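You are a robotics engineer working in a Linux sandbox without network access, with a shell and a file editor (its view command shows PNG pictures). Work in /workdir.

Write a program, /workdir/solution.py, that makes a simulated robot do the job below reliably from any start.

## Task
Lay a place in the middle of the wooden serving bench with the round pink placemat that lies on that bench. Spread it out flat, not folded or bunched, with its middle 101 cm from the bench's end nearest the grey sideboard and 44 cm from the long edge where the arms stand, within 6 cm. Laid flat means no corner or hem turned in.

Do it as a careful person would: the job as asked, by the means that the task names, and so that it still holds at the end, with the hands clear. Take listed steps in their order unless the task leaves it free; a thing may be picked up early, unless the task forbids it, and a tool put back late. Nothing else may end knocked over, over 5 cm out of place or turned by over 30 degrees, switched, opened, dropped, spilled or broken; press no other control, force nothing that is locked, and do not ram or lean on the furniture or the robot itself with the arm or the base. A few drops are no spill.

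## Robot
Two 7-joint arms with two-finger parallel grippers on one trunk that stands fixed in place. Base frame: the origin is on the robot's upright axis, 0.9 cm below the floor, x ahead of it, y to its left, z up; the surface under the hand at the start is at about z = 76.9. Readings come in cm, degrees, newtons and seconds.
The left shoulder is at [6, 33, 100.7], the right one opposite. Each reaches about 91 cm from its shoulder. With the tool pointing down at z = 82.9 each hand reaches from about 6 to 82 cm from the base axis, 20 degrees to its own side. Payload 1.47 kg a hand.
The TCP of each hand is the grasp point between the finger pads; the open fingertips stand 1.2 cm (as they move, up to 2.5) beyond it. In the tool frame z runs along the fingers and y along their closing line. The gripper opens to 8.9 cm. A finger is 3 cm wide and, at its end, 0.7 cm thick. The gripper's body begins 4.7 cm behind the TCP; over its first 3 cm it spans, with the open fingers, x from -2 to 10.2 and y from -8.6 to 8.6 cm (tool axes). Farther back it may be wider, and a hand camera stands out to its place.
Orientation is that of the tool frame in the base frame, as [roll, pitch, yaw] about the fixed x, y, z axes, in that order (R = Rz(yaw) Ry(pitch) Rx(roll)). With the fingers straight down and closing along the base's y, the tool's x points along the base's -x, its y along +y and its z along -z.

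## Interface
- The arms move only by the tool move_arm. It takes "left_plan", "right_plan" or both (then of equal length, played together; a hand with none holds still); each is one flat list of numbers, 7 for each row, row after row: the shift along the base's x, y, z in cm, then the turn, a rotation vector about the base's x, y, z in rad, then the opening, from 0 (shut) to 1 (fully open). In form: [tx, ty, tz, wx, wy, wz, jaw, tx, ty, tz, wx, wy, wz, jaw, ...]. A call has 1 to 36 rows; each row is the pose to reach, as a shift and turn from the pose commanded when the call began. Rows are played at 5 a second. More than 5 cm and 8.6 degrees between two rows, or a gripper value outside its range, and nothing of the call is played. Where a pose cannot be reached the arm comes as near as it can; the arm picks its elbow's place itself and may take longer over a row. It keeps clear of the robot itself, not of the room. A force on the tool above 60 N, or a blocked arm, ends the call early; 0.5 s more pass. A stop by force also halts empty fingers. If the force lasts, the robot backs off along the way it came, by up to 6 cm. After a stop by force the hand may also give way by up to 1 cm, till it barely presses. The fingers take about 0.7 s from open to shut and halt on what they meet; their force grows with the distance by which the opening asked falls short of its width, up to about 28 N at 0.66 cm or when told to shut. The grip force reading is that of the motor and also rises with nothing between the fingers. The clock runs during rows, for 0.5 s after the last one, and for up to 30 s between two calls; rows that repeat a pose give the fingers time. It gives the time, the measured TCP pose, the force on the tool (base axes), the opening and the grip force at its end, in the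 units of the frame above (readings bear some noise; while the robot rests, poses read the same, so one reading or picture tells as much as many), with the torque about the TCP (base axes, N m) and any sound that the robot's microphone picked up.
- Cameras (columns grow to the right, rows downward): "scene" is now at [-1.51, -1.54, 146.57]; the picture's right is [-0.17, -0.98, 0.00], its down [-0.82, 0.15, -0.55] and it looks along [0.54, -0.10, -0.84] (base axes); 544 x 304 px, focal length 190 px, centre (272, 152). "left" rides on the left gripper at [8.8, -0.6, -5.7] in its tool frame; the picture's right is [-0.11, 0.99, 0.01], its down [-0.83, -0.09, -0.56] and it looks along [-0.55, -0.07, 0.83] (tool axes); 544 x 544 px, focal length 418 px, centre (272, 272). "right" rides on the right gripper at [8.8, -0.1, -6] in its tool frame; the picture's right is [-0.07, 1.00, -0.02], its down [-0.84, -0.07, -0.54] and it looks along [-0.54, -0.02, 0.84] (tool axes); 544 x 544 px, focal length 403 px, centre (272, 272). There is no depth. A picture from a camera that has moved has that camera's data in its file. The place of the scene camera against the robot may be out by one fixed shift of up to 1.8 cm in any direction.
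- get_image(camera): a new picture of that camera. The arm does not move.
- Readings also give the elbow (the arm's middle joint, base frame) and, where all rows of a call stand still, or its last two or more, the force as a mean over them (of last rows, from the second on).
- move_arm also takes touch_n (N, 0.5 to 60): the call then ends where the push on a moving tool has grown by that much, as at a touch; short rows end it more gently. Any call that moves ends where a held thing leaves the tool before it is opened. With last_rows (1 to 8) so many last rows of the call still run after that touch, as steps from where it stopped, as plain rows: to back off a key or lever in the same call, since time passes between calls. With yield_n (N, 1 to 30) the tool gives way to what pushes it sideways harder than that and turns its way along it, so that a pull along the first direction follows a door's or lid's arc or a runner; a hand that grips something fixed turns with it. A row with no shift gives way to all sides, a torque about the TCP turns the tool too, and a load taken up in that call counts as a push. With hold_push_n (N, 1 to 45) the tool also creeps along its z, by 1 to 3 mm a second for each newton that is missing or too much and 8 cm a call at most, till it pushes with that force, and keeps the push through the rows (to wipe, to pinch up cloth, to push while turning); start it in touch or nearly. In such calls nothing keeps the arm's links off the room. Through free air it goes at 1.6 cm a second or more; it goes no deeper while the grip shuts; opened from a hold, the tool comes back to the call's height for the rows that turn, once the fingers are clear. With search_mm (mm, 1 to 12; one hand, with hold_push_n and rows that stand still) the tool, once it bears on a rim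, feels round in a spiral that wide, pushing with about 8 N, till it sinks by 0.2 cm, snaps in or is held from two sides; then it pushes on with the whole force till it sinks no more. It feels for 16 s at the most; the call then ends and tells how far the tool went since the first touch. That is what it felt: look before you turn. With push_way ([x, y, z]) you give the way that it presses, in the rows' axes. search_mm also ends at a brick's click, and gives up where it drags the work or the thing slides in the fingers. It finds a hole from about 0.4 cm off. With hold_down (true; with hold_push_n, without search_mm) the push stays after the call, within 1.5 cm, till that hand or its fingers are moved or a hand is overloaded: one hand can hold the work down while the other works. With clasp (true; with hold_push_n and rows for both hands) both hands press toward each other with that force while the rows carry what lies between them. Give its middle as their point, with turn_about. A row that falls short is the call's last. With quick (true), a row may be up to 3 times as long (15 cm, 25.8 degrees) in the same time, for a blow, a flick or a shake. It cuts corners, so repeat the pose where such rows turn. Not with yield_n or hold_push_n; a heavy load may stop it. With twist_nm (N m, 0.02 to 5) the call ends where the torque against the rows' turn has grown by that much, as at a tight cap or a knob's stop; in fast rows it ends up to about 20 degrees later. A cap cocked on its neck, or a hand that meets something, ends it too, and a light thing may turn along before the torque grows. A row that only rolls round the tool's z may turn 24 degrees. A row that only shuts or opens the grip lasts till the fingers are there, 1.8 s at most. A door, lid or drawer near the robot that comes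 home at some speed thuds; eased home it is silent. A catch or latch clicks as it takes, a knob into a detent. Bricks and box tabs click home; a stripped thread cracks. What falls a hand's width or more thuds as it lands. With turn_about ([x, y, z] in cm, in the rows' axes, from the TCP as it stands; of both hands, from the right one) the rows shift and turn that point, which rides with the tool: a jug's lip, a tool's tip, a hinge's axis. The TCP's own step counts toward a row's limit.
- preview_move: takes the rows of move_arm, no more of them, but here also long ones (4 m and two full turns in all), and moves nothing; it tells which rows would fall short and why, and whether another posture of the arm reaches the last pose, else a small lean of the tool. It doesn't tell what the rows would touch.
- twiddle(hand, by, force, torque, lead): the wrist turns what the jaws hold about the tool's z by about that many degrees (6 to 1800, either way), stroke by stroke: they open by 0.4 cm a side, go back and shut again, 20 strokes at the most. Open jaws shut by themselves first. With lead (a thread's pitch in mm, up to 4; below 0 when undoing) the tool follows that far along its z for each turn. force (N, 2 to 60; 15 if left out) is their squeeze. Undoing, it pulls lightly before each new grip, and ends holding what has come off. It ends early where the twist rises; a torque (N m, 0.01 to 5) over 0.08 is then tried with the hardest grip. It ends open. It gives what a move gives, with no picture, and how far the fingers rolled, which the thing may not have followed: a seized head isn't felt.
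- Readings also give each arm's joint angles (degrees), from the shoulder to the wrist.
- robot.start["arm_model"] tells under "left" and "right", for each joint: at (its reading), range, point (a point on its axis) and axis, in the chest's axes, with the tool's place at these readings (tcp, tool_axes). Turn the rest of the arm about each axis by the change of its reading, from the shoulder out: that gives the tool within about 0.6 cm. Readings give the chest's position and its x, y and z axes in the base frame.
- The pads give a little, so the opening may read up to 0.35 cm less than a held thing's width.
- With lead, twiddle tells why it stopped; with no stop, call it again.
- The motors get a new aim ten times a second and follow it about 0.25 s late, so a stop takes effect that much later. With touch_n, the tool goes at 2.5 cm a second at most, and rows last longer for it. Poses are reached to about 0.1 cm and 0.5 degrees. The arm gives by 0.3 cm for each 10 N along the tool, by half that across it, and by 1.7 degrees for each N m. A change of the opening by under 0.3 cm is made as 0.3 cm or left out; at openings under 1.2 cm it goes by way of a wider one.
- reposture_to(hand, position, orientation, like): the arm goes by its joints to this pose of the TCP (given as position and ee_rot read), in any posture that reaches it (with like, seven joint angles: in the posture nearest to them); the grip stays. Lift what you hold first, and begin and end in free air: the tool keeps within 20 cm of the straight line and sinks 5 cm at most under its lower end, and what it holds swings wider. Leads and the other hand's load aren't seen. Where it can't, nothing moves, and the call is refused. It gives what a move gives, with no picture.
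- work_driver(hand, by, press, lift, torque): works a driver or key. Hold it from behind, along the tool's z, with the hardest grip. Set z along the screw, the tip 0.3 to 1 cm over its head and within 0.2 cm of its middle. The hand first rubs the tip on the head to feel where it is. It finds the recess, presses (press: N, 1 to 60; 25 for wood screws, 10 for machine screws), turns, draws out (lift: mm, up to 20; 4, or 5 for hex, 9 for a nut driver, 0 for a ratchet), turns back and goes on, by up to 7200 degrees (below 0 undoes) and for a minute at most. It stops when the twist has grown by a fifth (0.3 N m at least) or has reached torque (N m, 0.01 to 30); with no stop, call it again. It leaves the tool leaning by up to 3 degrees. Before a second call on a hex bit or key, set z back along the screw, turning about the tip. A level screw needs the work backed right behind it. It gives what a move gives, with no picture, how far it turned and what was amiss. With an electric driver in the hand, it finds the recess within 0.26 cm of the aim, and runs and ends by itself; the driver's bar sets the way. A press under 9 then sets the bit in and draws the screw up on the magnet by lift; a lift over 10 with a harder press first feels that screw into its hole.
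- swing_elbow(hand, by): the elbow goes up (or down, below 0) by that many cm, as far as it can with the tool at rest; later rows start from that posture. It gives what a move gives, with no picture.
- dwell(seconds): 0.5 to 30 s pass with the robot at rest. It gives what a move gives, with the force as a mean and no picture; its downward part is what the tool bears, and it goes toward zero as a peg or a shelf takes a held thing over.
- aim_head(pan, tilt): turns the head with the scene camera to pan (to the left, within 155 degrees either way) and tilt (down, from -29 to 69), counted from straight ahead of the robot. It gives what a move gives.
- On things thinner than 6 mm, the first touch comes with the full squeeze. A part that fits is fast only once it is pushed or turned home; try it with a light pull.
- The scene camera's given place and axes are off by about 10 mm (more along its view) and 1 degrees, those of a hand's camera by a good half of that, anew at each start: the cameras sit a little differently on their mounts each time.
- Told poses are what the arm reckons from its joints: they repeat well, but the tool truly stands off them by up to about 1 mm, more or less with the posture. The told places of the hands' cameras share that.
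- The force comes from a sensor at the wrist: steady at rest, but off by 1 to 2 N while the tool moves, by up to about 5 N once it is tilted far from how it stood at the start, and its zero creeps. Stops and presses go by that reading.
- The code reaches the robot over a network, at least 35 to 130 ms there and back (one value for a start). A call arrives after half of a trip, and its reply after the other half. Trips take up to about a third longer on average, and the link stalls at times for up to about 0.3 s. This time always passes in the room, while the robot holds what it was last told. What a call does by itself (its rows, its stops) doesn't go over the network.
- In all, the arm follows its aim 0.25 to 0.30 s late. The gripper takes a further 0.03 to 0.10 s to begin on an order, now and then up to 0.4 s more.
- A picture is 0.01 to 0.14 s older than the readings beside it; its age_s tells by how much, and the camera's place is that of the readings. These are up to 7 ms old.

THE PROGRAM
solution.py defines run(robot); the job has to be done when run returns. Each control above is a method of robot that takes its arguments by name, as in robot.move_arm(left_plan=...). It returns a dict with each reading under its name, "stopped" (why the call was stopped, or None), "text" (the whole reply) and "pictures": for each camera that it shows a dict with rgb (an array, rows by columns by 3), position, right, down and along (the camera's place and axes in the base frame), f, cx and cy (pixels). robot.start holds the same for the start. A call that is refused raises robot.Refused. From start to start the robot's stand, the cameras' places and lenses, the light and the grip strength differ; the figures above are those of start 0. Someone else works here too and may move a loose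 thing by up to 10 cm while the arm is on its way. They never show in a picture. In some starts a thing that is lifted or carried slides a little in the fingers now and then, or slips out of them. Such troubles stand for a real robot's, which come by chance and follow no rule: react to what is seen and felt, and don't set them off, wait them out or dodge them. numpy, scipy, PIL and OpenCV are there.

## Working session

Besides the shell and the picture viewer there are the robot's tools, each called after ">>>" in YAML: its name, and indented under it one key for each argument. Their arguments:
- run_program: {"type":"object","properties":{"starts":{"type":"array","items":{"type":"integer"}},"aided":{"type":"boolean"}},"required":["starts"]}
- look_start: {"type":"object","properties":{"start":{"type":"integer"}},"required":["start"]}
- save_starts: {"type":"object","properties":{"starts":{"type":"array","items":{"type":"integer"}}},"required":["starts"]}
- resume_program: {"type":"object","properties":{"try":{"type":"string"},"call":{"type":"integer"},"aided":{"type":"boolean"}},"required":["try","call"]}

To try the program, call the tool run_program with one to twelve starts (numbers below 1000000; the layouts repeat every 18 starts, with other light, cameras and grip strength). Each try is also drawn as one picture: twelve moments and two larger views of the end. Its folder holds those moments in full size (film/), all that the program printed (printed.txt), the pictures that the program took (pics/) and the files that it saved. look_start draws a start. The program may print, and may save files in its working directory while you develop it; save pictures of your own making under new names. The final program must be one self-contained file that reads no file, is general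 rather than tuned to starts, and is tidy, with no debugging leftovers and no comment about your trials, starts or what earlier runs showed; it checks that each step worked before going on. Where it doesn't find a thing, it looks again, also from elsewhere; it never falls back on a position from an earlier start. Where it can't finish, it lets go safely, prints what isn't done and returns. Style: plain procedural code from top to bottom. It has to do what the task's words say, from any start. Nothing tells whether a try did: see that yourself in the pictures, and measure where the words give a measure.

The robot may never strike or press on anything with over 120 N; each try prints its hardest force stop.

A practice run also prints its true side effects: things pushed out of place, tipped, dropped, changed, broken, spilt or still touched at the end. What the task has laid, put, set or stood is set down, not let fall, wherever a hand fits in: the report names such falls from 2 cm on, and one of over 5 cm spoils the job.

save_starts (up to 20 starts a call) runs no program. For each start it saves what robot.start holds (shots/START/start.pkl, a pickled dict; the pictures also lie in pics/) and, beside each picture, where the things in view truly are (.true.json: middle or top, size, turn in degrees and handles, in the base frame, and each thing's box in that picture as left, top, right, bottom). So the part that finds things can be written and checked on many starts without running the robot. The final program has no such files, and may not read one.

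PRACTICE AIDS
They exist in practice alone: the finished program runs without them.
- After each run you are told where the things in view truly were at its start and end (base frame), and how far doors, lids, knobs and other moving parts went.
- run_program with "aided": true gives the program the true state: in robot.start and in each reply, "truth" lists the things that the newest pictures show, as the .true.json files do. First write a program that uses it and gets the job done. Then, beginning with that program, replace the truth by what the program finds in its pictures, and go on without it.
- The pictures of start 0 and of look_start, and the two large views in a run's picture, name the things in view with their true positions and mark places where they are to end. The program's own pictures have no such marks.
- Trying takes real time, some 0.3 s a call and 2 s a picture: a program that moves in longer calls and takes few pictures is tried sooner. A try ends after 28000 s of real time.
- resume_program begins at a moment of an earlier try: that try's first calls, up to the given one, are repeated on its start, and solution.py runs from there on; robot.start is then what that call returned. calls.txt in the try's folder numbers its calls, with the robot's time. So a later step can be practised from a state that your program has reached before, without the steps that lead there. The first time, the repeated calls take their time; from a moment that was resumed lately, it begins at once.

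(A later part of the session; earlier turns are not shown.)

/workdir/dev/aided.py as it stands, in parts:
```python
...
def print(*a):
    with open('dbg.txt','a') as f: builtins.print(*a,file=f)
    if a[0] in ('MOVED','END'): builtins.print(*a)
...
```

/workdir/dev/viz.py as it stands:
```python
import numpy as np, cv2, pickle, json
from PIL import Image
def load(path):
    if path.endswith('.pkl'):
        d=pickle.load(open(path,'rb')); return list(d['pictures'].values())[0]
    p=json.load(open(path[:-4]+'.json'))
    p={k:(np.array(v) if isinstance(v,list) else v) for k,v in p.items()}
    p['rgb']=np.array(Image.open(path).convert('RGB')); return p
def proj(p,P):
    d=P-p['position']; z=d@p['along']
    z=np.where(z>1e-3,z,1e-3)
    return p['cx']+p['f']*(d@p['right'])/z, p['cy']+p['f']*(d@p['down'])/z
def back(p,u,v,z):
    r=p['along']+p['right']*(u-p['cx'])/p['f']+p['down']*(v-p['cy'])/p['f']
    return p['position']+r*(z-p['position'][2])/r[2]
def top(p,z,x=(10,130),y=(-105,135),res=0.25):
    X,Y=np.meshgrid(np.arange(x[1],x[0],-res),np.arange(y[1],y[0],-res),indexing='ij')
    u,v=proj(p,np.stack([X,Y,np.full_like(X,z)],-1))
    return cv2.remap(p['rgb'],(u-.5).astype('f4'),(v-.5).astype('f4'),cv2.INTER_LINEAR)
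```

>>> run_program:
  starts: [101,102,103,104,105,106,107,108,109,110,11,13]
  aided: true

```text
start 101: the program ran to its end; ended at 65 s after 38 calls; force stops 0; side effects: none; picture: runs/007_start101/film.png
truly, at the start (base frame, cm): round placemat middle [67.1, -38.3, 76.1], its own corners [[79.6, -51.9, 76.1], [80.7, -25.8, 76.1], [54.6, -24.6, 76.1], [53.4, -50.8, 76.1]], 100% lying open; serving bench middle top [69.7, 9.1, 76.0], turned 88.0 degrees; flamingo figure middle [33.3, -18.3, 88.5], turned 79.0 degrees; plastic cup middle [43.3, -7.9, 81.0], turned 60.0 degrees; succulent middle [35.2, -39.3, 81.3], turned 50.0 degrees; plastic cup middle [43.0, 3.7, 81.0], turned 109.0 degrees; plastic cup middle [45.6, 19.6, 81.0], turned 98.0 degrees; plastic cup middle [44.0, 30.3, 81.0], turned 92.0 degrees; bud vase middle [36.7, -55.7, 83.5], turned 70.0 degrees; water jug middle [39.2, 44.5, 86.5], turned 108.0 degrees
truly, at the end (base frame, cm): round placemat middle [69.4, 8.9, 76.1], its own corners [[79.1, -6.8, 76.1], [85.2, 18.6, 76.1], [59.8, 24.7, 76.1], [53.6, -0.7, 76.1]], 100% lying open; serving bench middle top [69.7, 9.1, 76.0], turned 88.0 degrees; flamingo figure middle [33.3, -18.3, 88.5], turned 79.0 degrees
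END [-0.3 -0.2]

start 102: the program ran to its end; ended at 62 s after 38 calls; force stops 0; side effects: none; picture: runs/007_start102/film.png
truly, at the start (base frame, cm): round placemat middle [70.7, -33.0, 77.1], its own corners [[84.2, -45.5, 77.1], [83.3, -19.4, 77.1], [57.1, -20.4, 77.1], [58.1, -46.5, 77.1]], 100% lying open; serving bench middle top [69.5, 14.5, 77.0], turned 92.0 degrees; flamingo figure middle [34.2, -15.0, 89.4], turned 85.0 degrees; plastic cup middle [35.6, 18.4, 82.0], turned 57.0 degrees; succulent middle [37.6, -37.9, 82.2], turned 127.0 degrees; plastic cup middle [37.0, 6.5, 82.0], turned 87.0 degrees; plastic cup middle [45.6, -7.2, 82.0], turned 133.0 degrees; plastic cup middle [41.9, 34.2, 82.0], turned 94.0 degrees; bud vase middle [38.8, -51.0, 84.5], turned 99.0 degrees; water jug middle [36.2, 47.3, 87.5], turned 112.0 degrees
truly, at the end (base frame, cm): round placemat middle [69.2, 14.3, 77.1], its own corners [[81.5, 0.5, 77.1], [83.1, 26.6, 77.1], [57.0, 28.2, 77.1], [55.4, 2.1, 77.1]], 100% lying open; serving bench middle top [69.5, 14.5, 77.0], turned 92.0 degrees; flamingo figure middle [34.2, -15.0, 89.4], turned 85.0 degrees
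END [-0.3 -0.2]

start 103: the program ran to its end; ended at 62 s after 40 calls; force stops 0; side effects: none; picture: runs/007_start103/film.png
truly, at the start (base frame, cm): round placemat middle [70.4, -30.9, 76.0], its own corners [[84.6, -42.7, 76.0], [82.2, -16.7, 76.0], [56.2, -19.0, 76.0], [58.6, -45.1, 76.0]], 100% lying open; serving bench middle top [66.6, 16.5, 75.9], turned 95.0 degrees; flamingo figure middle [40.3, -18.3, 88.4], turned 86.0 degrees; plastic cup middle [31.7, 21.3, 80.9], turned 150.0 degrees; plastic cup middle [32.8, 32.6, 80.9], turned 74.0 degrees; plastic cup middle [42.3, 5.3, 80.9], turned 140.0 degrees; succulent middle [34.3, -32.8, 81.2], turned 85.0 degrees; plastic cup middle [33.9, -2.7, 80.9], turned 128.0 degrees; water jug middle [31.6, 47.4, 86.4], turned 115.0 degrees; bud vase middle [44.5, -50.6, 83.4], turned 126.0 degrees
truly, at the end (base frame, cm): round placemat middle [66.5, 16.2, 76.0], its own corners [[80.3, 3.9, 76.0], [78.8, 30.0, 76.0], [52.6, 28.5, 76.0], [54.2, 2.3, 76.0]], 100% lying open; serving bench middle top [66.6, 16.5, 75.9], turned 95.0 degrees; flamingo figure middle [40.3, -18.3, 88.4], turned 86.0 degrees
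END [-0.1 -0.3]

start 104: the program ran to its end; ended at 65 s after 40 calls; force stops 0; side effects: none; picture: runs/007_start104/film.png
truly, at the start (base frame, cm): round placemat middle [64.5, -43.9, 75.3], its own corners [[76.0, -58.3, 75.3], [78.8, -32.3, 75.3], [52.8, -29.4, 75.3], [50.0, -55.5, 75.3]], 100% lying open; serving bench middle top [70.1, 3.3, 75.2], turned 84.0 degrees; flamingo figure middle [38.4, -23.7, 87.6], turned 143.0 degrees; succulent middle [33.4, -37.1, 80.4], turned 50.0 degrees; plastic cup middle [39.7, 7.8, 80.2], turned 55.0 degrees; plastic cup middle [43.6, -12.0, 80.2], turned 33.0 degrees; plastic cup middle [36.0, -4.0, 80.2], turned 110.0 degrees; plastic cup middle [47.3, 24.5, 80.2], turned 40.0 degrees; bud vase middle [25.3, -51.5, 82.7], turned 125.0 degrees; water jug middle [41.9, 40.6, 85.7], turned 104.0 degrees
truly, at the end (base frame, cm): round placemat middle [69.8, 3.1, 75.3], its own corners [[78.8, -13.0, 75.3], [85.9, 12.2, 75.3], [60.7, 19.3, 75.3], [53.6, -5.9, 75.3]], 100% lying open; serving bench middle top [70.1, 3.3, 75.2], turned 84.0 degrees; flamingo figure middle [38.4, -23.7, 87.6], turned 143.0 degrees
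END [-0.3 -0.2]

start 105: the program ran to its end; ended at 65 s after 40 calls; force stops 0; side effects: none; picture: runs/007_start105/film.png
truly, at the start (base frame, cm): round placemat middle [69.4, -37.7, 75.2], its own corners [[81.7, -51.5, 75.2], [83.2, -25.4, 75.2], [57.0, -23.9, 75.2], [55.6, -50.1, 75.2]], 100% lying open; serving bench middle top [72.5, 9.7, 75.1], turned 87.0 degrees; flamingo figure middle [40.1, -19.7, 87.6], turned 97.0 degrees; plastic cup middle [46.8, 19.1, 80.1], turned 86.0 degrees; plastic cup middle [40.6, 6.9, 80.1], turned 122.0 degrees; plastic cup middle [38.5, 28.4, 80.1], turned 60.0 degrees; plastic cup middle [47.0, -7.0, 80.1], turned 54.0 degrees; succulent middle [38.4, -41.5, 80.4], turned 74.0 degrees; water jug middle [42.4, 45.4, 85.6], turned 107.0 degrees; bud vase middle [30.4, -54.3, 82.6], turned 84.0 degrees
truly, at the end (base frame, cm): round placemat middle [72.1, 9.6, 75.2], its own corners [[81.1, -6.5, 75.2], [88.2, 18.7, 75.2], [63.0, 25.7, 75.2], [55.9, 0.5, 75.2]], 100% lying open; serving bench middle top [72.5, 9.7, 75.1], turned 87.0 degrees; flamingo figure middle [40.1, -19.7, 87.6], turned 97.0 degrees
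END [-0.4 -0.1]

start 106: the program ran to its end; ended at 66 s after 38 calls; force stops 0; side effects: none; picture: runs/007_start106/film.png
truly, at the start (base frame, cm): round placemat middle [66.1, -40.1, 76.0], its own corners [[78.3, -54.0, 76.0], [80.1, -27.9, 76.0], [54.0, -26.1, 76.0], [52.2, -52.3, 76.0]], 100% lying open; serving bench middle top [69.9, 7.3, 75.9], turned 86.0 degrees; flamingo figure middle [39.0, -21.2, 88.3], turned 121.0 degrees; plastic cup middle [39.6, 15.2, 80.9], turned 101.0 degrees; plastic cup middle [36.2, 2.8, 80.9], turned 27.0 degrees; plastic cup middle [41.9, -7.1, 80.9], turned 96.0 degrees; succulent middle [37.0, -38.8, 81.1], turned 44.0 degrees; plastic cup middle [46.2, 30.1, 80.9], turned 54.0 degrees; water jug middle [40.3, 43.4, 86.4], turned 106.0 degrees; bud vase middle [29.2, -54.7, 83.4], turned 93.0 degrees
truly, at the end (base frame, cm): round placemat middle [69.6, 7.2, 76.0], its own corners [[81.3, -7.2, 76.0], [84.0, 18.8, 76.0], [57.9, 21.5, 76.0], [55.3, -4.5, 76.0]], 100% lying open; serving bench middle top [69.9, 7.3, 75.9], turned 86.0 degrees; flamingo figure middle [39.0, -21.2, 88.3], turned 121.0 degrees
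END [-0.3 -0.1]

start 107: the program ran to its end; ended at 67 s after 38 calls; force stops 0; side effects: none; picture: runs/007_start107/film.png
truly, at the start (base frame, cm): round placemat middle [71.0, -34.0, 75.4], its own corners [[84.6, -46.4, 75.4], [83.4, -20.3, 75.4], [57.3, -21.5, 75.4], [58.5, -47.6, 75.4]], 100% lying open; serving bench middle top [69.4, 13.5, 75.3], turned 93.0 degrees; flamingo figure middle [37.0, -15.5, 87.8], turned 104.0 degrees; plastic cup middle [36.3, 18.5, 80.3], turned 60.0 degrees; plastic cup middle [43.6, -7.3, 80.3], turned 120.0 degrees; plastic cup middle [37.9, 1.8, 80.3], turned 62.0 degrees; succulent middle [39.5, -35.3, 80.5], turned 66.0 degrees; plastic cup middle [44.4, 30.5, 80.3], turned 112.0 degrees; water jug middle [35.9, 46.1, 85.8], turned 113.0 degrees; bud vase middle [33.9, -48.2, 82.8], turned 35.0 degrees
truly, at the end (base frame, cm): round placemat middle [69.3, 13.3, 75.4], its own corners [[82.0, -0.2, 75.4], [82.7, 25.9, 75.4], [56.6, 26.7, 75.4], [55.8, 0.5, 75.4]], 100% lying open; serving bench middle top [69.4, 13.5, 75.3], turned 93.0 degrees; flamingo figure middle [37.0, -15.5, 87.8], turned 104.0 degrees
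END [-0.1 -0.2]

start 108: the program ran to its end; ended at 67 s after 38 calls; force stops 0; side effects: none; picture: runs/007_start108/film.png
truly, at the start (base frame, cm): round placemat middle [75.6, -31.4, 77.0], its own corners [[89.9, -43.1, 77.0], [87.4, -17.1, 77.0], [61.3, -19.6, 77.0], [63.9, -45.7, 77.0]], 100% lying open; serving bench middle top [71.5, 15.9, 76.9], turned 96.0 degrees; flamingo figure middle [40.2, -15.1, 89.4], turned 150.0 degrees; plastic cup middle [36.4, 20.2, 81.9], turned 46.0 degrees; succulent middle [40.3, -33.8, 82.2], turned 102.0 degrees; plastic cup middle [37.1, 5.9, 81.9], turned 80.0 degrees; plastic cup middle [48.4, -7.7, 81.9], turned 111.0 degrees; plastic cup middle [44.9, 34.0, 81.9], turned 129.0 degrees; water jug middle [36.3, 46.7, 87.4], turned 116.0 degrees; bud vase middle [47.5, -52.2, 84.4], turned 42.0 degrees
truly, at the end (base frame, cm): round placemat middle [71.3, 15.9, 77.0], its own corners [[83.8, 2.3, 77.0], [84.9, 28.4, 77.0], [58.8, 29.5, 77.0], [57.7, 3.3, 77.0]], 100% lying open; serving bench middle top [71.5, 15.9, 76.9], turned 96.0 degrees; flamingo figure middle [40.2, -15.1, 89.4], turned 150.0 degrees
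END [-0.2  0. ]

start 109: the program ran to its end; ended at 66 s after 38 calls; force stops 0; side effects: none; picture: runs/007_start109/film.png
truly, at the start (base frame, cm): round placemat middle [71.2, -31.6, 76.5], its own corners [[84.4, -44.5, 76.5], [84.1, -18.3, 76.5], [57.9, -18.6, 76.5], [58.2, -44.8, 76.5]], 100% lying open; serving bench middle top [71.1, 15.9, 76.4], turned 91.0 degrees; flamingo figure middle [35.7, -12.4, 88.9], turned 67.0 degrees; plastic cup middle [43.8, 18.8, 81.4], turned 61.0 degrees; plastic cup middle [47.2, 9.2, 81.4], turned 43.0 degrees; plastic cup middle [46.1, -3.2, 81.4], turned 37.0 degrees; plastic cup middle [45.7, 32.4, 81.4], turned 56.0 degrees; succulent middle [38.9, -34.7, 81.7], turned 60.0 degrees; bud vase middle [41.3, -46.4, 83.9], turned 133.0 degrees; water jug middle [38.8, 49.6, 86.9], turned 111.0 degrees
truly, at the end (base frame, cm): round placemat middle [71.0, 15.7, 76.5], its own corners [[83.3, 2.0, 76.5], [84.7, 28.1, 76.5], [58.6, 29.5, 76.5], [57.2, 3.3, 76.5]], 100% lying open; serving bench middle top [71.1, 15.9, 76.4], turned 91.0 degrees; flamingo figure middle [35.7, -12.4, 88.9], turned 67.0 degrees
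END [-0.1 -0.2]

start 110: the program ran to its end; ended at 66 s after 38 calls; force stops 0; side effects: none; picture: runs/007_start110/film.png
truly, at the start (base frame, cm): round placemat middle [69.4, -30.0, 76.3], its own corners [[83.4, -42.0, 76.3], [81.4, -15.9, 76.2], [55.3, -17.9, 76.3], [57.4, -44.0, 76.3]], 100% lying open; serving bench middle top [66.2, 17.4, 76.1], turned 94.0 degrees; flamingo figure middle [36.8, -14.5, 88.6], turned 117.0 degrees; plastic cup middle [42.7, 10.3, 81.1], turned 129.0 degrees; plastic cup middle [33.1, 20.4, 81.1], turned 39.0 degrees; plastic cup middle [41.5, -3.6, 81.1], turned 42.0 degrees; plastic cup middle [30.9, 31.3, 81.1], turned 91.0 degrees; succulent middle [37.3, -35.1, 81.4], turned 135.0 degrees; water jug middle [31.7, 48.9, 86.6], turned 114.0 degrees
truly, at the end (base frame, cm): round placemat middle [66.1, 17.3, 76.3], its own corners [[80.0, 5.1, 76.3], [78.3, 31.2, 76.3], [52.2, 29.5, 76.3], [53.9, 3.4, 76.3]], 100% lying open; serving bench middle top [66.2, 17.4, 76.1], turned 94.0 degrees; flamingo figure middle [36.8, -14.5, 88.6], turned 117.0 degrees
END [-0.1 -0.1]

start 11: the program ran to its end; ended at 64 s after 38 calls; force stops 0; side effects: none; picture: runs/007_start11/film.png
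truly, at the start (base frame, cm): round placemat middle [67.1, -38.3, 76.1], its own corners [[79.6, -52.0, 76.1], [80.7, -25.9, 76.1], [54.6, -24.7, 76.1], [53.4, -50.8, 76.1]], 100% lying open; serving bench middle top [69.7, 9.1, 76.0], turned 87.0 degrees; plastic cup middle [43.0, 3.7, 81.0], turned 109.0 degrees; plastic cup middle [45.6, 19.6, 81.0], turned 97.0 degrees; flamingo figure middle [33.3, -18.3, 88.5], turned 79.0 degrees; succulent middle [35.2, -39.3, 81.3], turned 50.0 degrees; plastic cup middle [44.0, 30.3, 81.0], turned 92.0 degrees; plastic cup middle [43.3, -8.0, 81.0], turned 60.0 degrees; bud vase middle [36.7, -55.7, 83.5], turned 70.0 degrees; water jug middle [39.2, 44.5, 86.5], turned 107.0 degrees
truly, at the end (base frame, cm): round placemat middle [69.5, 8.9, 76.1], its own corners [[81.5, -5.1, 76.1], [83.5, 20.9, 76.1], [57.5, 23.0, 76.1], [55.4, -3.1, 76.1]], 100% lying open; serving bench middle top [69.7, 9.1, 76.0], turned 87.0 degrees
END [-0.2 -0.2]

start 13: the program ran to its end; ended at 63 s after 40 calls; force stops 0; side effects: none; picture: runs/007_start13/film.png
truly, at the start (base frame, cm): round placemat middle [70.4, -30.9, 76.0], its own corners [[84.6, -42.7, 76.0], [82.2, -16.7, 76.0], [56.2, -19.0, 76.0], [58.6, -45.1, 76.0]], 100% lying open; serving bench middle top [66.6, 16.5, 75.9], turned 95.0 degrees; flamingo figure middle [40.3, -18.3, 88.4], turned 86.0 degrees; plastic cup middle [42.3, 5.3, 80.9], turned 140.0 degrees; plastic cup middle [31.7, 21.3, 80.9], turned 150.0 degrees; plastic cup middle [32.8, 32.6, 80.9], turned 74.0 degrees; plastic cup middle [33.9, -2.7, 80.9], turned 128.0 degrees; succulent middle [34.3, -32.8, 81.2], turned 85.0 degrees; water jug middle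 [31.6, 47.4, 86.4], turned 115.0 degrees; bud vase middle [44.5, -50.6, 83.4], turned 126.0 degrees
truly, at the end (base frame, cm): round placemat middle [66.3, 16.3, 76.0], its own corners [[79.9, 3.9, 76.0], [78.7, 30.0, 76.0], [52.6, 28.8, 76.0], [53.8, 2.6, 76.0]], 100% lying open; serving bench middle top [66.6, 16.5, 75.9], turned 95.0 degrees; flamingo figure middle [40.3, -18.3, 88.4], turned 86.0 degrees
END [-0.3 -0.2]
```

```bash
cd /workdir; python3 -c "
import sys,glob; sys.path.insert(0,'dev')
from viz import *
ims=[]
for f in sorted(glob.glob('runs/00[67]*/log.pkl')):
    t,log=pickle.load(open(f,'rb'))
    seen={}
    for tr in [t]+[l[3] for l in log]:
        for o in tr:
            if 'centre' in o and o['name']!='round placemat':
                L=seen.setdefault(o['name'],[])
                if not any(np.linalg.norm(np.array(o['centre'])-c)<0.4 for c in L): L.append(o['centre'])
    print(f,{k:len(v) for k,v in seen.items() if len(v)>1},len(seen),[ (l[0],[o['centre'][:2] for o in l[3] if o['name']=='round placemat']) for l in log if l[0]=='s0touch'])
    if '007' in f:
      for tag,cam,p,tr in log:
        if tag=='v0': ims.append(cv2.resize(p['rgb'],(272,272),interpolation=cv2.INTER_AREA))
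print(seen.keys())
Image.fromarray(np.vstack([np.hstack(ims[i:i+6]) for i in (0,6,12,18)])).save('pics/m.png')
"
```

```text
runs/006_start0/log.pkl {'plastic cup': 4, 'fork': 2, 'flamingo tray': 2} 7 [('s0touch', [[75.6, -31.4]])]
runs/006_start14/log.pkl {'plastic cup': 4, 'fork': 2, 'flamingo tray': 2} 7 [('s0touch', [[64.5, -43.9]])]
runs/006_start3/log.pkl {'plastic cup': 4, 'fork': 2, 'flamingo tray': 2} 7 [('s0touch', [[74.7, -28.4]])]
runs/007_start101/log.pkl {'plastic cup': 4, 'fork': 2, 'flamingo tray': 2} 7 [('s0touch', [[67.1, -38.3]])]
runs/007_start102/log.pkl {'plastic cup': 4, 'fork': 2, 'flamingo tray': 2} 7 [('s0touch', [[70.7, -33.0]])]
runs/007_start103/log.pkl {'plastic cup': 4, 'fork': 2, 'flamingo tray': 2} 7 [('s0touch', [[70.4, -30.9]])]
runs/007_start104/log.pkl {'plastic cup': 4, 'fork': 2, 'flamingo tray': 2} 7 [('s0touch', [[64.5, -43.8]])]
runs/007_start105/log.pkl {'plastic cup': 4, 'fork': 3, 'flamingo tray': 2} 7 [('s0touch', [[69.4, -37.7]])]
runs/007_start106/log.pkl {'plastic cup': 4, 'fork': 3, 'flamingo tray': 2} 7 [('s0touch', [[66.2, -40.1]])]
runs/007_start107/log.pkl {'plastic cup': 4, 'fork': 3, 'flamingo tray': 2} 7 [('s0touch', [[71.0, -34.0]])]
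runs/007_start108/log.pkl {'plastic cup': 4, 'fork': 2, 'flamingo tray': 2} 7 [('s0touch', [[75.6, -31.4]])]
runs/007_start109/log.pkl {'plastic cup': 4, 'fork': 2, 'flamingo tray': 2} 7 [('s0touch', [[71.2, -31.6]])]
runs/007_start11/log.pkl {'plastic cup': 4, 'fork': 2, 'flamingo tray': 2} 7 [('s0touch', [[67.1, -38.3]])]
runs/007_start110/log.pkl {'plastic cup': 4, 'fork': 2, 'flamingo tray': 2} 7 [('s0touch', [[69.4, -29.9]])]
runs/007_start13/log.pkl {'plastic cup': 4, 'fork': 2, 'flamingo tray': 2} 7 [('s0touch', [[70.4, -30.8]])]
dict_keys(['flamingo figure', 'plastic cup', 'succulent', 'water jug', 'bud vase', 'fork', 'flamingo tray'])
```

View /workdir/pics/m.png

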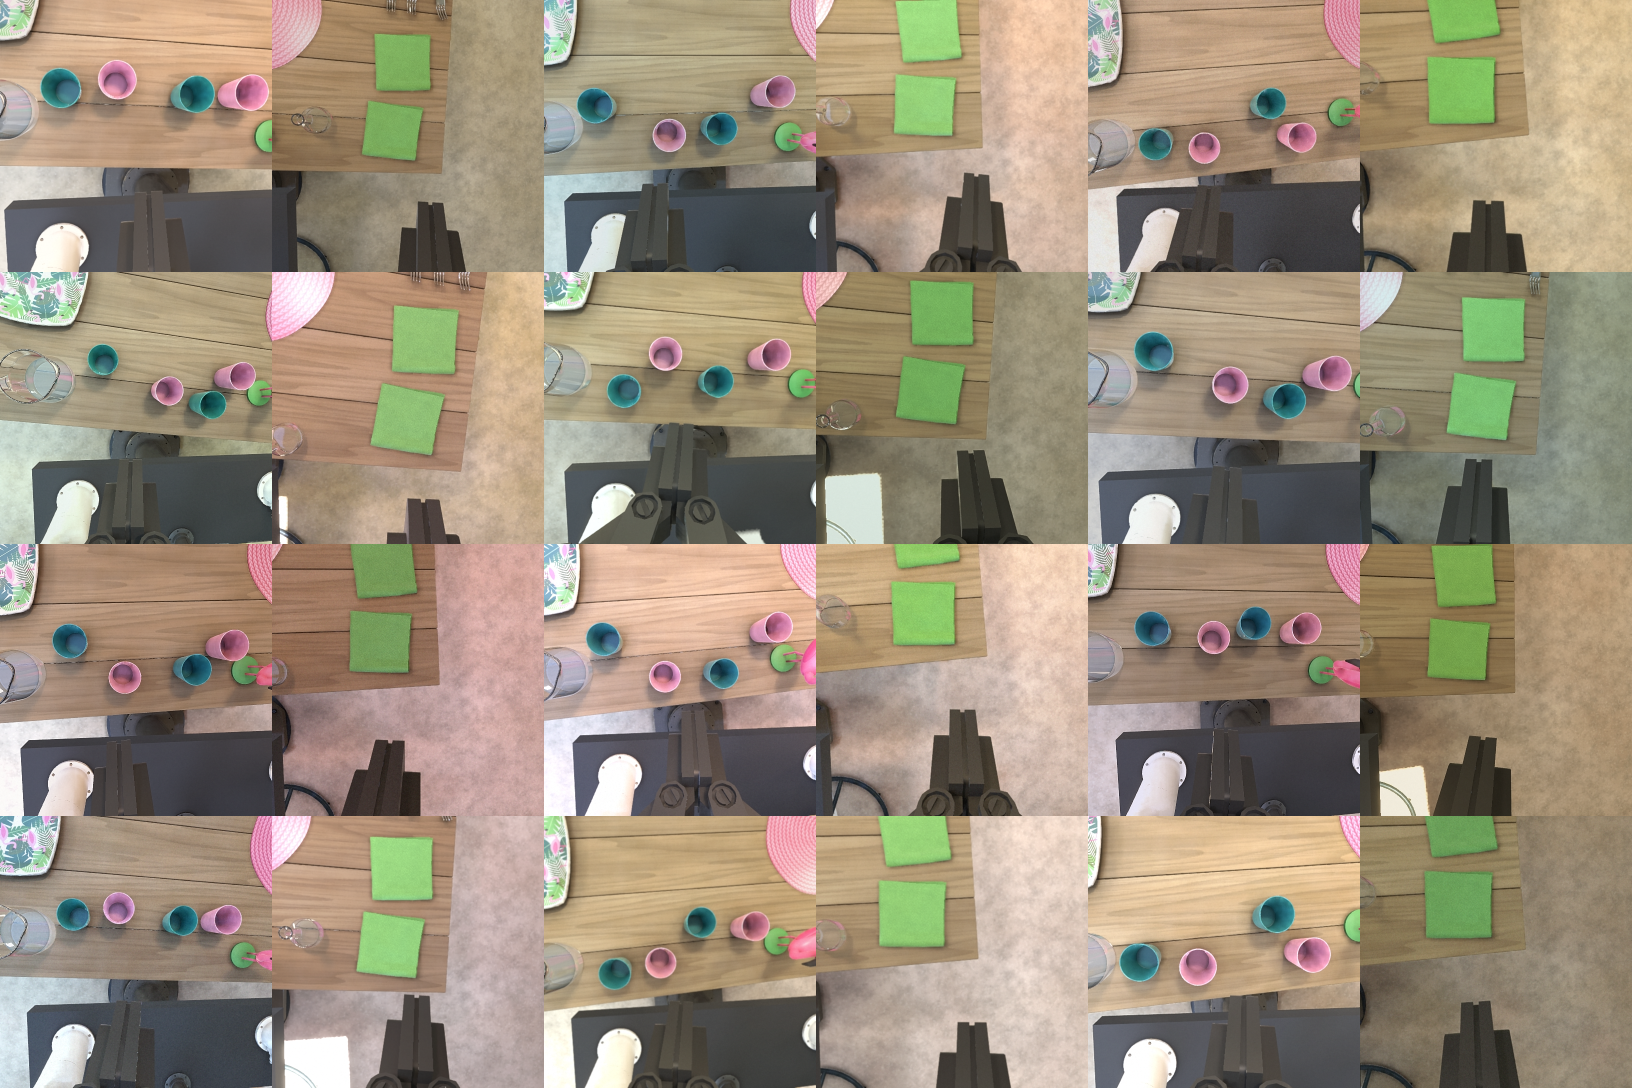

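```bash
cd /workdir; cat > dev/data.py <<'EOF'
import glob, pickle, numpy as np
def runs(pat='runs/007*/log.pkl'):
    for f in sorted(glob.glob(pat)):
        t, log = pickle.load(open(f, 'rb'))
        b = [o for o in t if o['name'] == 'serving bench middle'][0]
        yield f.split('/')[1], np.array(b['top']), b['yaw'], log
def mat(tr):
    return next((np.array(o['centre'][:2]) for o in tr if o['name'] == 'round placemat'), None)
EOF
cat > dev/t1.py <<'EOF'
import sys; sys.path.insert(0,'dev')
from viz import *; from data import *
from scipy import ndimage as ndi
ims=[]
for name,g,yaw,log in runs():
    if name.endswith('101'): print([o for l in log for o in l[3] if o['name']=='flamingo tray'][:1], {tuple(o['centre']) for l in log for o in l[3] if o['name']=='flamingo tray'})
    a=np.radians(yaw); u=np.array([np.cos(a),np.sin(a)]); n=np.array([u[1],-u[0]]); c=g[:2]-101*u-44*n
    p=[l[2] for l in log if l[0]=='v1' and l[1]=='right'][0]
    T,Sx=np.meshgrid(np.arange(75,-15,-.2),np.arange(40,-20,-.2),indexing='ij')
    P=c+T[...,None]*n+Sx[...,None]*u
    uu,vv=proj(p,np.dstack([P,np.full_like(T,g[2])]))
    im=cv2.remap(p['rgb'],(uu-.5).astype('f4'),(vv-.5).astype('f4'),cv2.INTER_LINEAR)
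    ims.append(im)
Image.fromarray(np.vstack([np.hstack(ims[i:i+6]) for i in (0,6)])).save('pics/m.png')
EOF
python3 dev/t1.py; python3 -c "import matplotlib; print(matplotlib.__version__)"
```

```text
[{'name': 'flamingo tray', 'centre': [72.3, 47.1, 78.0], 'size': [35.7, 25.7, 2.1], 'yaw': -2.0, 'tilt': 0, 'foot_top_z': [76.9, 79.0]}] {(72.3, 47.1, 77.4), (72.3, 47.1, 77.1), (72.3, 47.1, 78.0), (72.3, 47.1, 77.7)}Traceback (most recent call last):
  File "<string>", line 1, in <module>
    import matplotlib; print(matplotlib.__version__)
    ^^^^^^^^^^^^^^^^^
ModuleNotFoundError: No module named 'matplotlib'
```

View /workdir/pics/m.png

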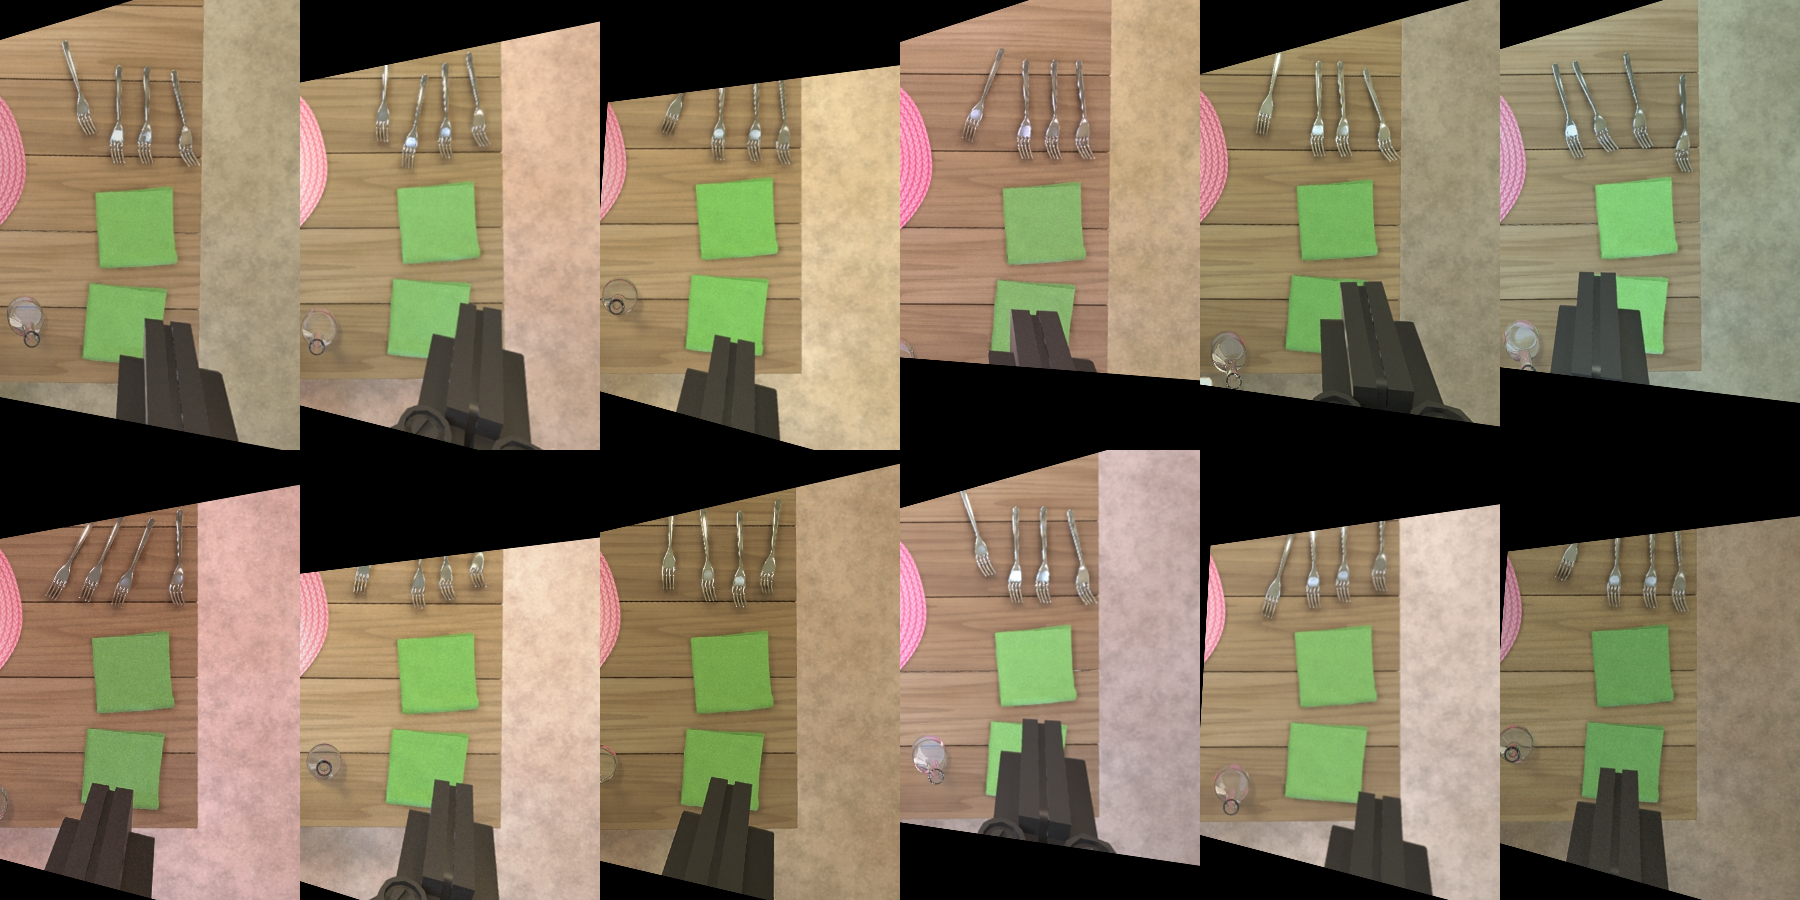

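>>> save_starts:
  starts: [200,201,202,203,204,205,206,207,208,209,210,211,212,213,214,215,216,217,218,219]

```text
shots/200: start.pkl, pics/000_scene.true.json, pics/000_right.true.json, pics/000_left.true.json
shots/201: start.pkl, pics/000_scene.true.json, pics/000_right.true.json, pics/000_left.true.json
shots/202: start.pkl, pics/000_scene.true.json, pics/000_right.true.json, pics/000_left.true.json
shots/203: start.pkl, pics/000_scene.true.json, pics/000_right.true.json, pics/000_left.true.json
shots/204: start.pkl, pics/000_scene.true.json, pics/000_right.true.json, pics/000_left.true.json
shots/205: start.pkl, pics/000_scene.true.json, pics/000_right.true.json, pics/000_left.true.json
shots/206: start.pkl, pics/000_scene.true.json, pics/000_right.true.json, pics/000_left.true.json
shots/207: start.pkl, pics/000_scene.true.json, pics/000_right.true.json, pics/000_left.true.json
shots/208: start.pkl, pics/000_scene.true.json, pics/000_right.true.json, pics/000_left.true.json
shots/209: start.pkl, pics/000_scene.true.json, pics/000_right.true.json, pics/000_left.true.json
shots/210: start.pkl, pics/000_scene.true.json, pics/000_right.true.json, pics/000_left.true.json
shots/211: start.pkl, pics/000_scene.true.json, pics/000_right.true.json, pics/000_left.true.json
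shots/212: start.pkl, pics/000_scene.true.json, pics/000_right.true.json, pics/000_left.true.json
shots/213: start.pkl, pics/000_scene.true.json, pics/000_right.true.json, pics/000_left.true.json
shots/214: start.pkl, pics/000_scene.true.json, pics/000_right.true.json, pics/000_left.true.json
shots/215: start.pkl, pics/000_scene.true.json, pics/000_right.true.json, pics/000_left.true.json
shots/216: start.pkl, pics/000_scene.true.json, pics/000_right.true.json, pics/000_left.true.json
shots/217: start.pkl, pics/000_scene.true.json, pics/000_right.true.json, pics/000_left.true.json
shots/218: start.pkl, pics/000_scene.true.json, pics/000_right.true.json, pics/000_left.true.json
shots/219: start.pkl, pics/000_scene.true.json, pics/000_right.true.json, pics/000_left.true.json
```

>>> save_starts:
  starts: [220,221,222,223,224,225,226,227,228,229,230,231,232,233,234,235,236,237,238,239]

```text
shots/220: start.pkl, pics/000_scene.true.json, pics/000_right.true.json, pics/000_left.true.json
shots/221: start.pkl, pics/000_scene.true.json, pics/000_right.true.json, pics/000_left.true.json
shots/222: start.pkl, pics/000_scene.true.json, pics/000_right.true.json, pics/000_left.true.json
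shots/223: start.pkl, pics/000_scene.true.json, pics/000_right.true.json, pics/000_left.true.json
shots/224: start.pkl, pics/000_scene.true.json, pics/000_right.true.json, pics/000_left.true.json
shots/225: start.pkl, pics/000_scene.true.json, pics/000_right.true.json, pics/000_left.true.json
shots/226: start.pkl, pics/000_scene.true.json, pics/000_right.true.json, pics/000_left.true.json
shots/227: start.pkl, pics/000_scene.true.json, pics/000_right.true.json, pics/000_left.true.json
shots/228: start.pkl, pics/000_scene.true.json, pics/000_right.true.json, pics/000_left.true.json
shots/229: start.pkl, pics/000_scene.true.json, pics/000_right.true.json, pics/000_left.true.json
shots/230: start.pkl, pics/000_scene.true.json, pics/000_right.true.json, pics/000_left.true.json
shots/231: start.pkl, pics/000_scene.true.json, pics/000_right.true.json, pics/000_left.true.json
shots/232: start.pkl, pics/000_scene.true.json, pics/000_right.true.json, pics/000_left.true.json
shots/233: start.pkl, pics/000_scene.true.json, pics/000_right.true.json, pics/000_left.true.json
shots/234: start.pkl, pics/000_scene.true.json, pics/000_right.true.json, pics/000_left.true.json
shots/235: start.pkl, pics/000_scene.true.json, pics/000_right.true.json, pics/000_left.true.json
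shots/236: start.pkl, pics/000_scene.true.json, pics/000_right.true.json, pics/000_left.true.json
shots/237: start.pkl, pics/000_scene.true.json, pics/000_right.true.json, pics/000_left.true.json
shots/238: start.pkl, pics/000_scene.true.json, pics/000_right.true.json, pics/000_left.true.json
shots/239: start.pkl, pics/000_scene.true.json, pics/000_right.true.json, pics/000_left.true.json
```

>>> save_starts:
  starts: [240,241,242,243,244,245,246,247,248,249,250,251,252,253,254,255,256,257,258,259]

```text
shots/240: start.pkl, pics/000_scene.true.json, pics/000_right.true.json, pics/000_left.true.json
shots/241: start.pkl, pics/000_scene.true.json, pics/000_right.true.json, pics/000_left.true.json
shots/242: start.pkl, pics/000_scene.true.json, pics/000_right.true.json, pics/000_left.true.json
shots/243: start.pkl, pics/000_scene.true.json, pics/000_right.true.json, pics/000_left.true.json
shots/244: start.pkl, pics/000_scene.true.json, pics/000_right.true.json, pics/000_left.true.json
shots/245: start.pkl, pics/000_scene.true.json, pics/000_right.true.json, pics/000_left.true.json
shots/246: start.pkl, pics/000_scene.true.json, pics/000_right.true.json, pics/000_left.true.json
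shots/247: start.pkl, pics/000_scene.true.json, pics/000_right.true.json, pics/000_left.true.json
shots/248: start.pkl, pics/000_scene.true.json, pics/000_right.true.json, pics/000_left.true.json
shots/249: start.pkl, pics/000_scene.true.json, pics/000_right.true.json, pics/000_left.true.json
shots/250: start.pkl, pics/000_scene.true.json, pics/000_right.true.json, pics/000_left.true.json
shots/251: start.pkl, pics/000_scene.true.json, pics/000_right.true.json, pics/000_left.true.json
shots/252: start.pkl, pics/000_scene.true.json, pics/000_right.true.json, pics/000_left.true.json
shots/253: start.pkl, pics/000_scene.true.json, pics/000_right.true.json, pics/000_left.true.json
shots/254: start.pkl, pics/000_scene.true.json, pics/000_right.true.json, pics/000_left.true.json
shots/255: start.pkl, pics/000_scene.true.json, pics/000_right.true.json, pics/000_left.true.json
shots/256: start.pkl, pics/000_scene.true.json, pics/000_right.true.json, pics/000_left.true.json
shots/257: start.pkl, pics/000_scene.true.json, pics/000_right.true.json, pics/000_left.true.json
shots/258: start.pkl, pics/000_scene.true.json, pics/000_right.true.json, pics/000_left.true.json
shots/259: start.pkl, pics/000_scene.true.json, pics/000_right.true.json, pics/000_left.true.json
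```

```bash
cd /workdir; python3 -c "
import sys; sys.path.insert(0,'dev')
from viz import *; from data import *
ims=[]
for s in range(200,260):
    d=pickle.load(open(f'shots/{s}/start.pkl','rb'))
    im=top(d['pictures']['scene'],76,x=(0,125),y=(-110,130),res=0.9); cv2.putText(im,str(s),(2,132),0,.45,(255,255,0),1); ims.append(im)
Image.fromarray(np.vstack([np.hstack(ims[i:i+6]) for i in range(0,60,6)])).save('pics/m.png')
for name,g,yaw,log in list(runs())[:1]:
    print([(l[0],l[1],o['centre'][2]) for l in log for o in l[3] if o['name']=='flamingo tray'])
"
```

```text
[('s1drag0', 'right', 78.0), ('s1drag0', 'right', 77.7), ('s1drag0', 'right', 77.4), ('s1drag0', 'right', 77.1), ('s1drag1', 'right', 78.0), ('s1drag1', 'right', 77.7), ('s1drag1', 'right', 77.4), ('s1drag1', 'right', 77.1)]
```

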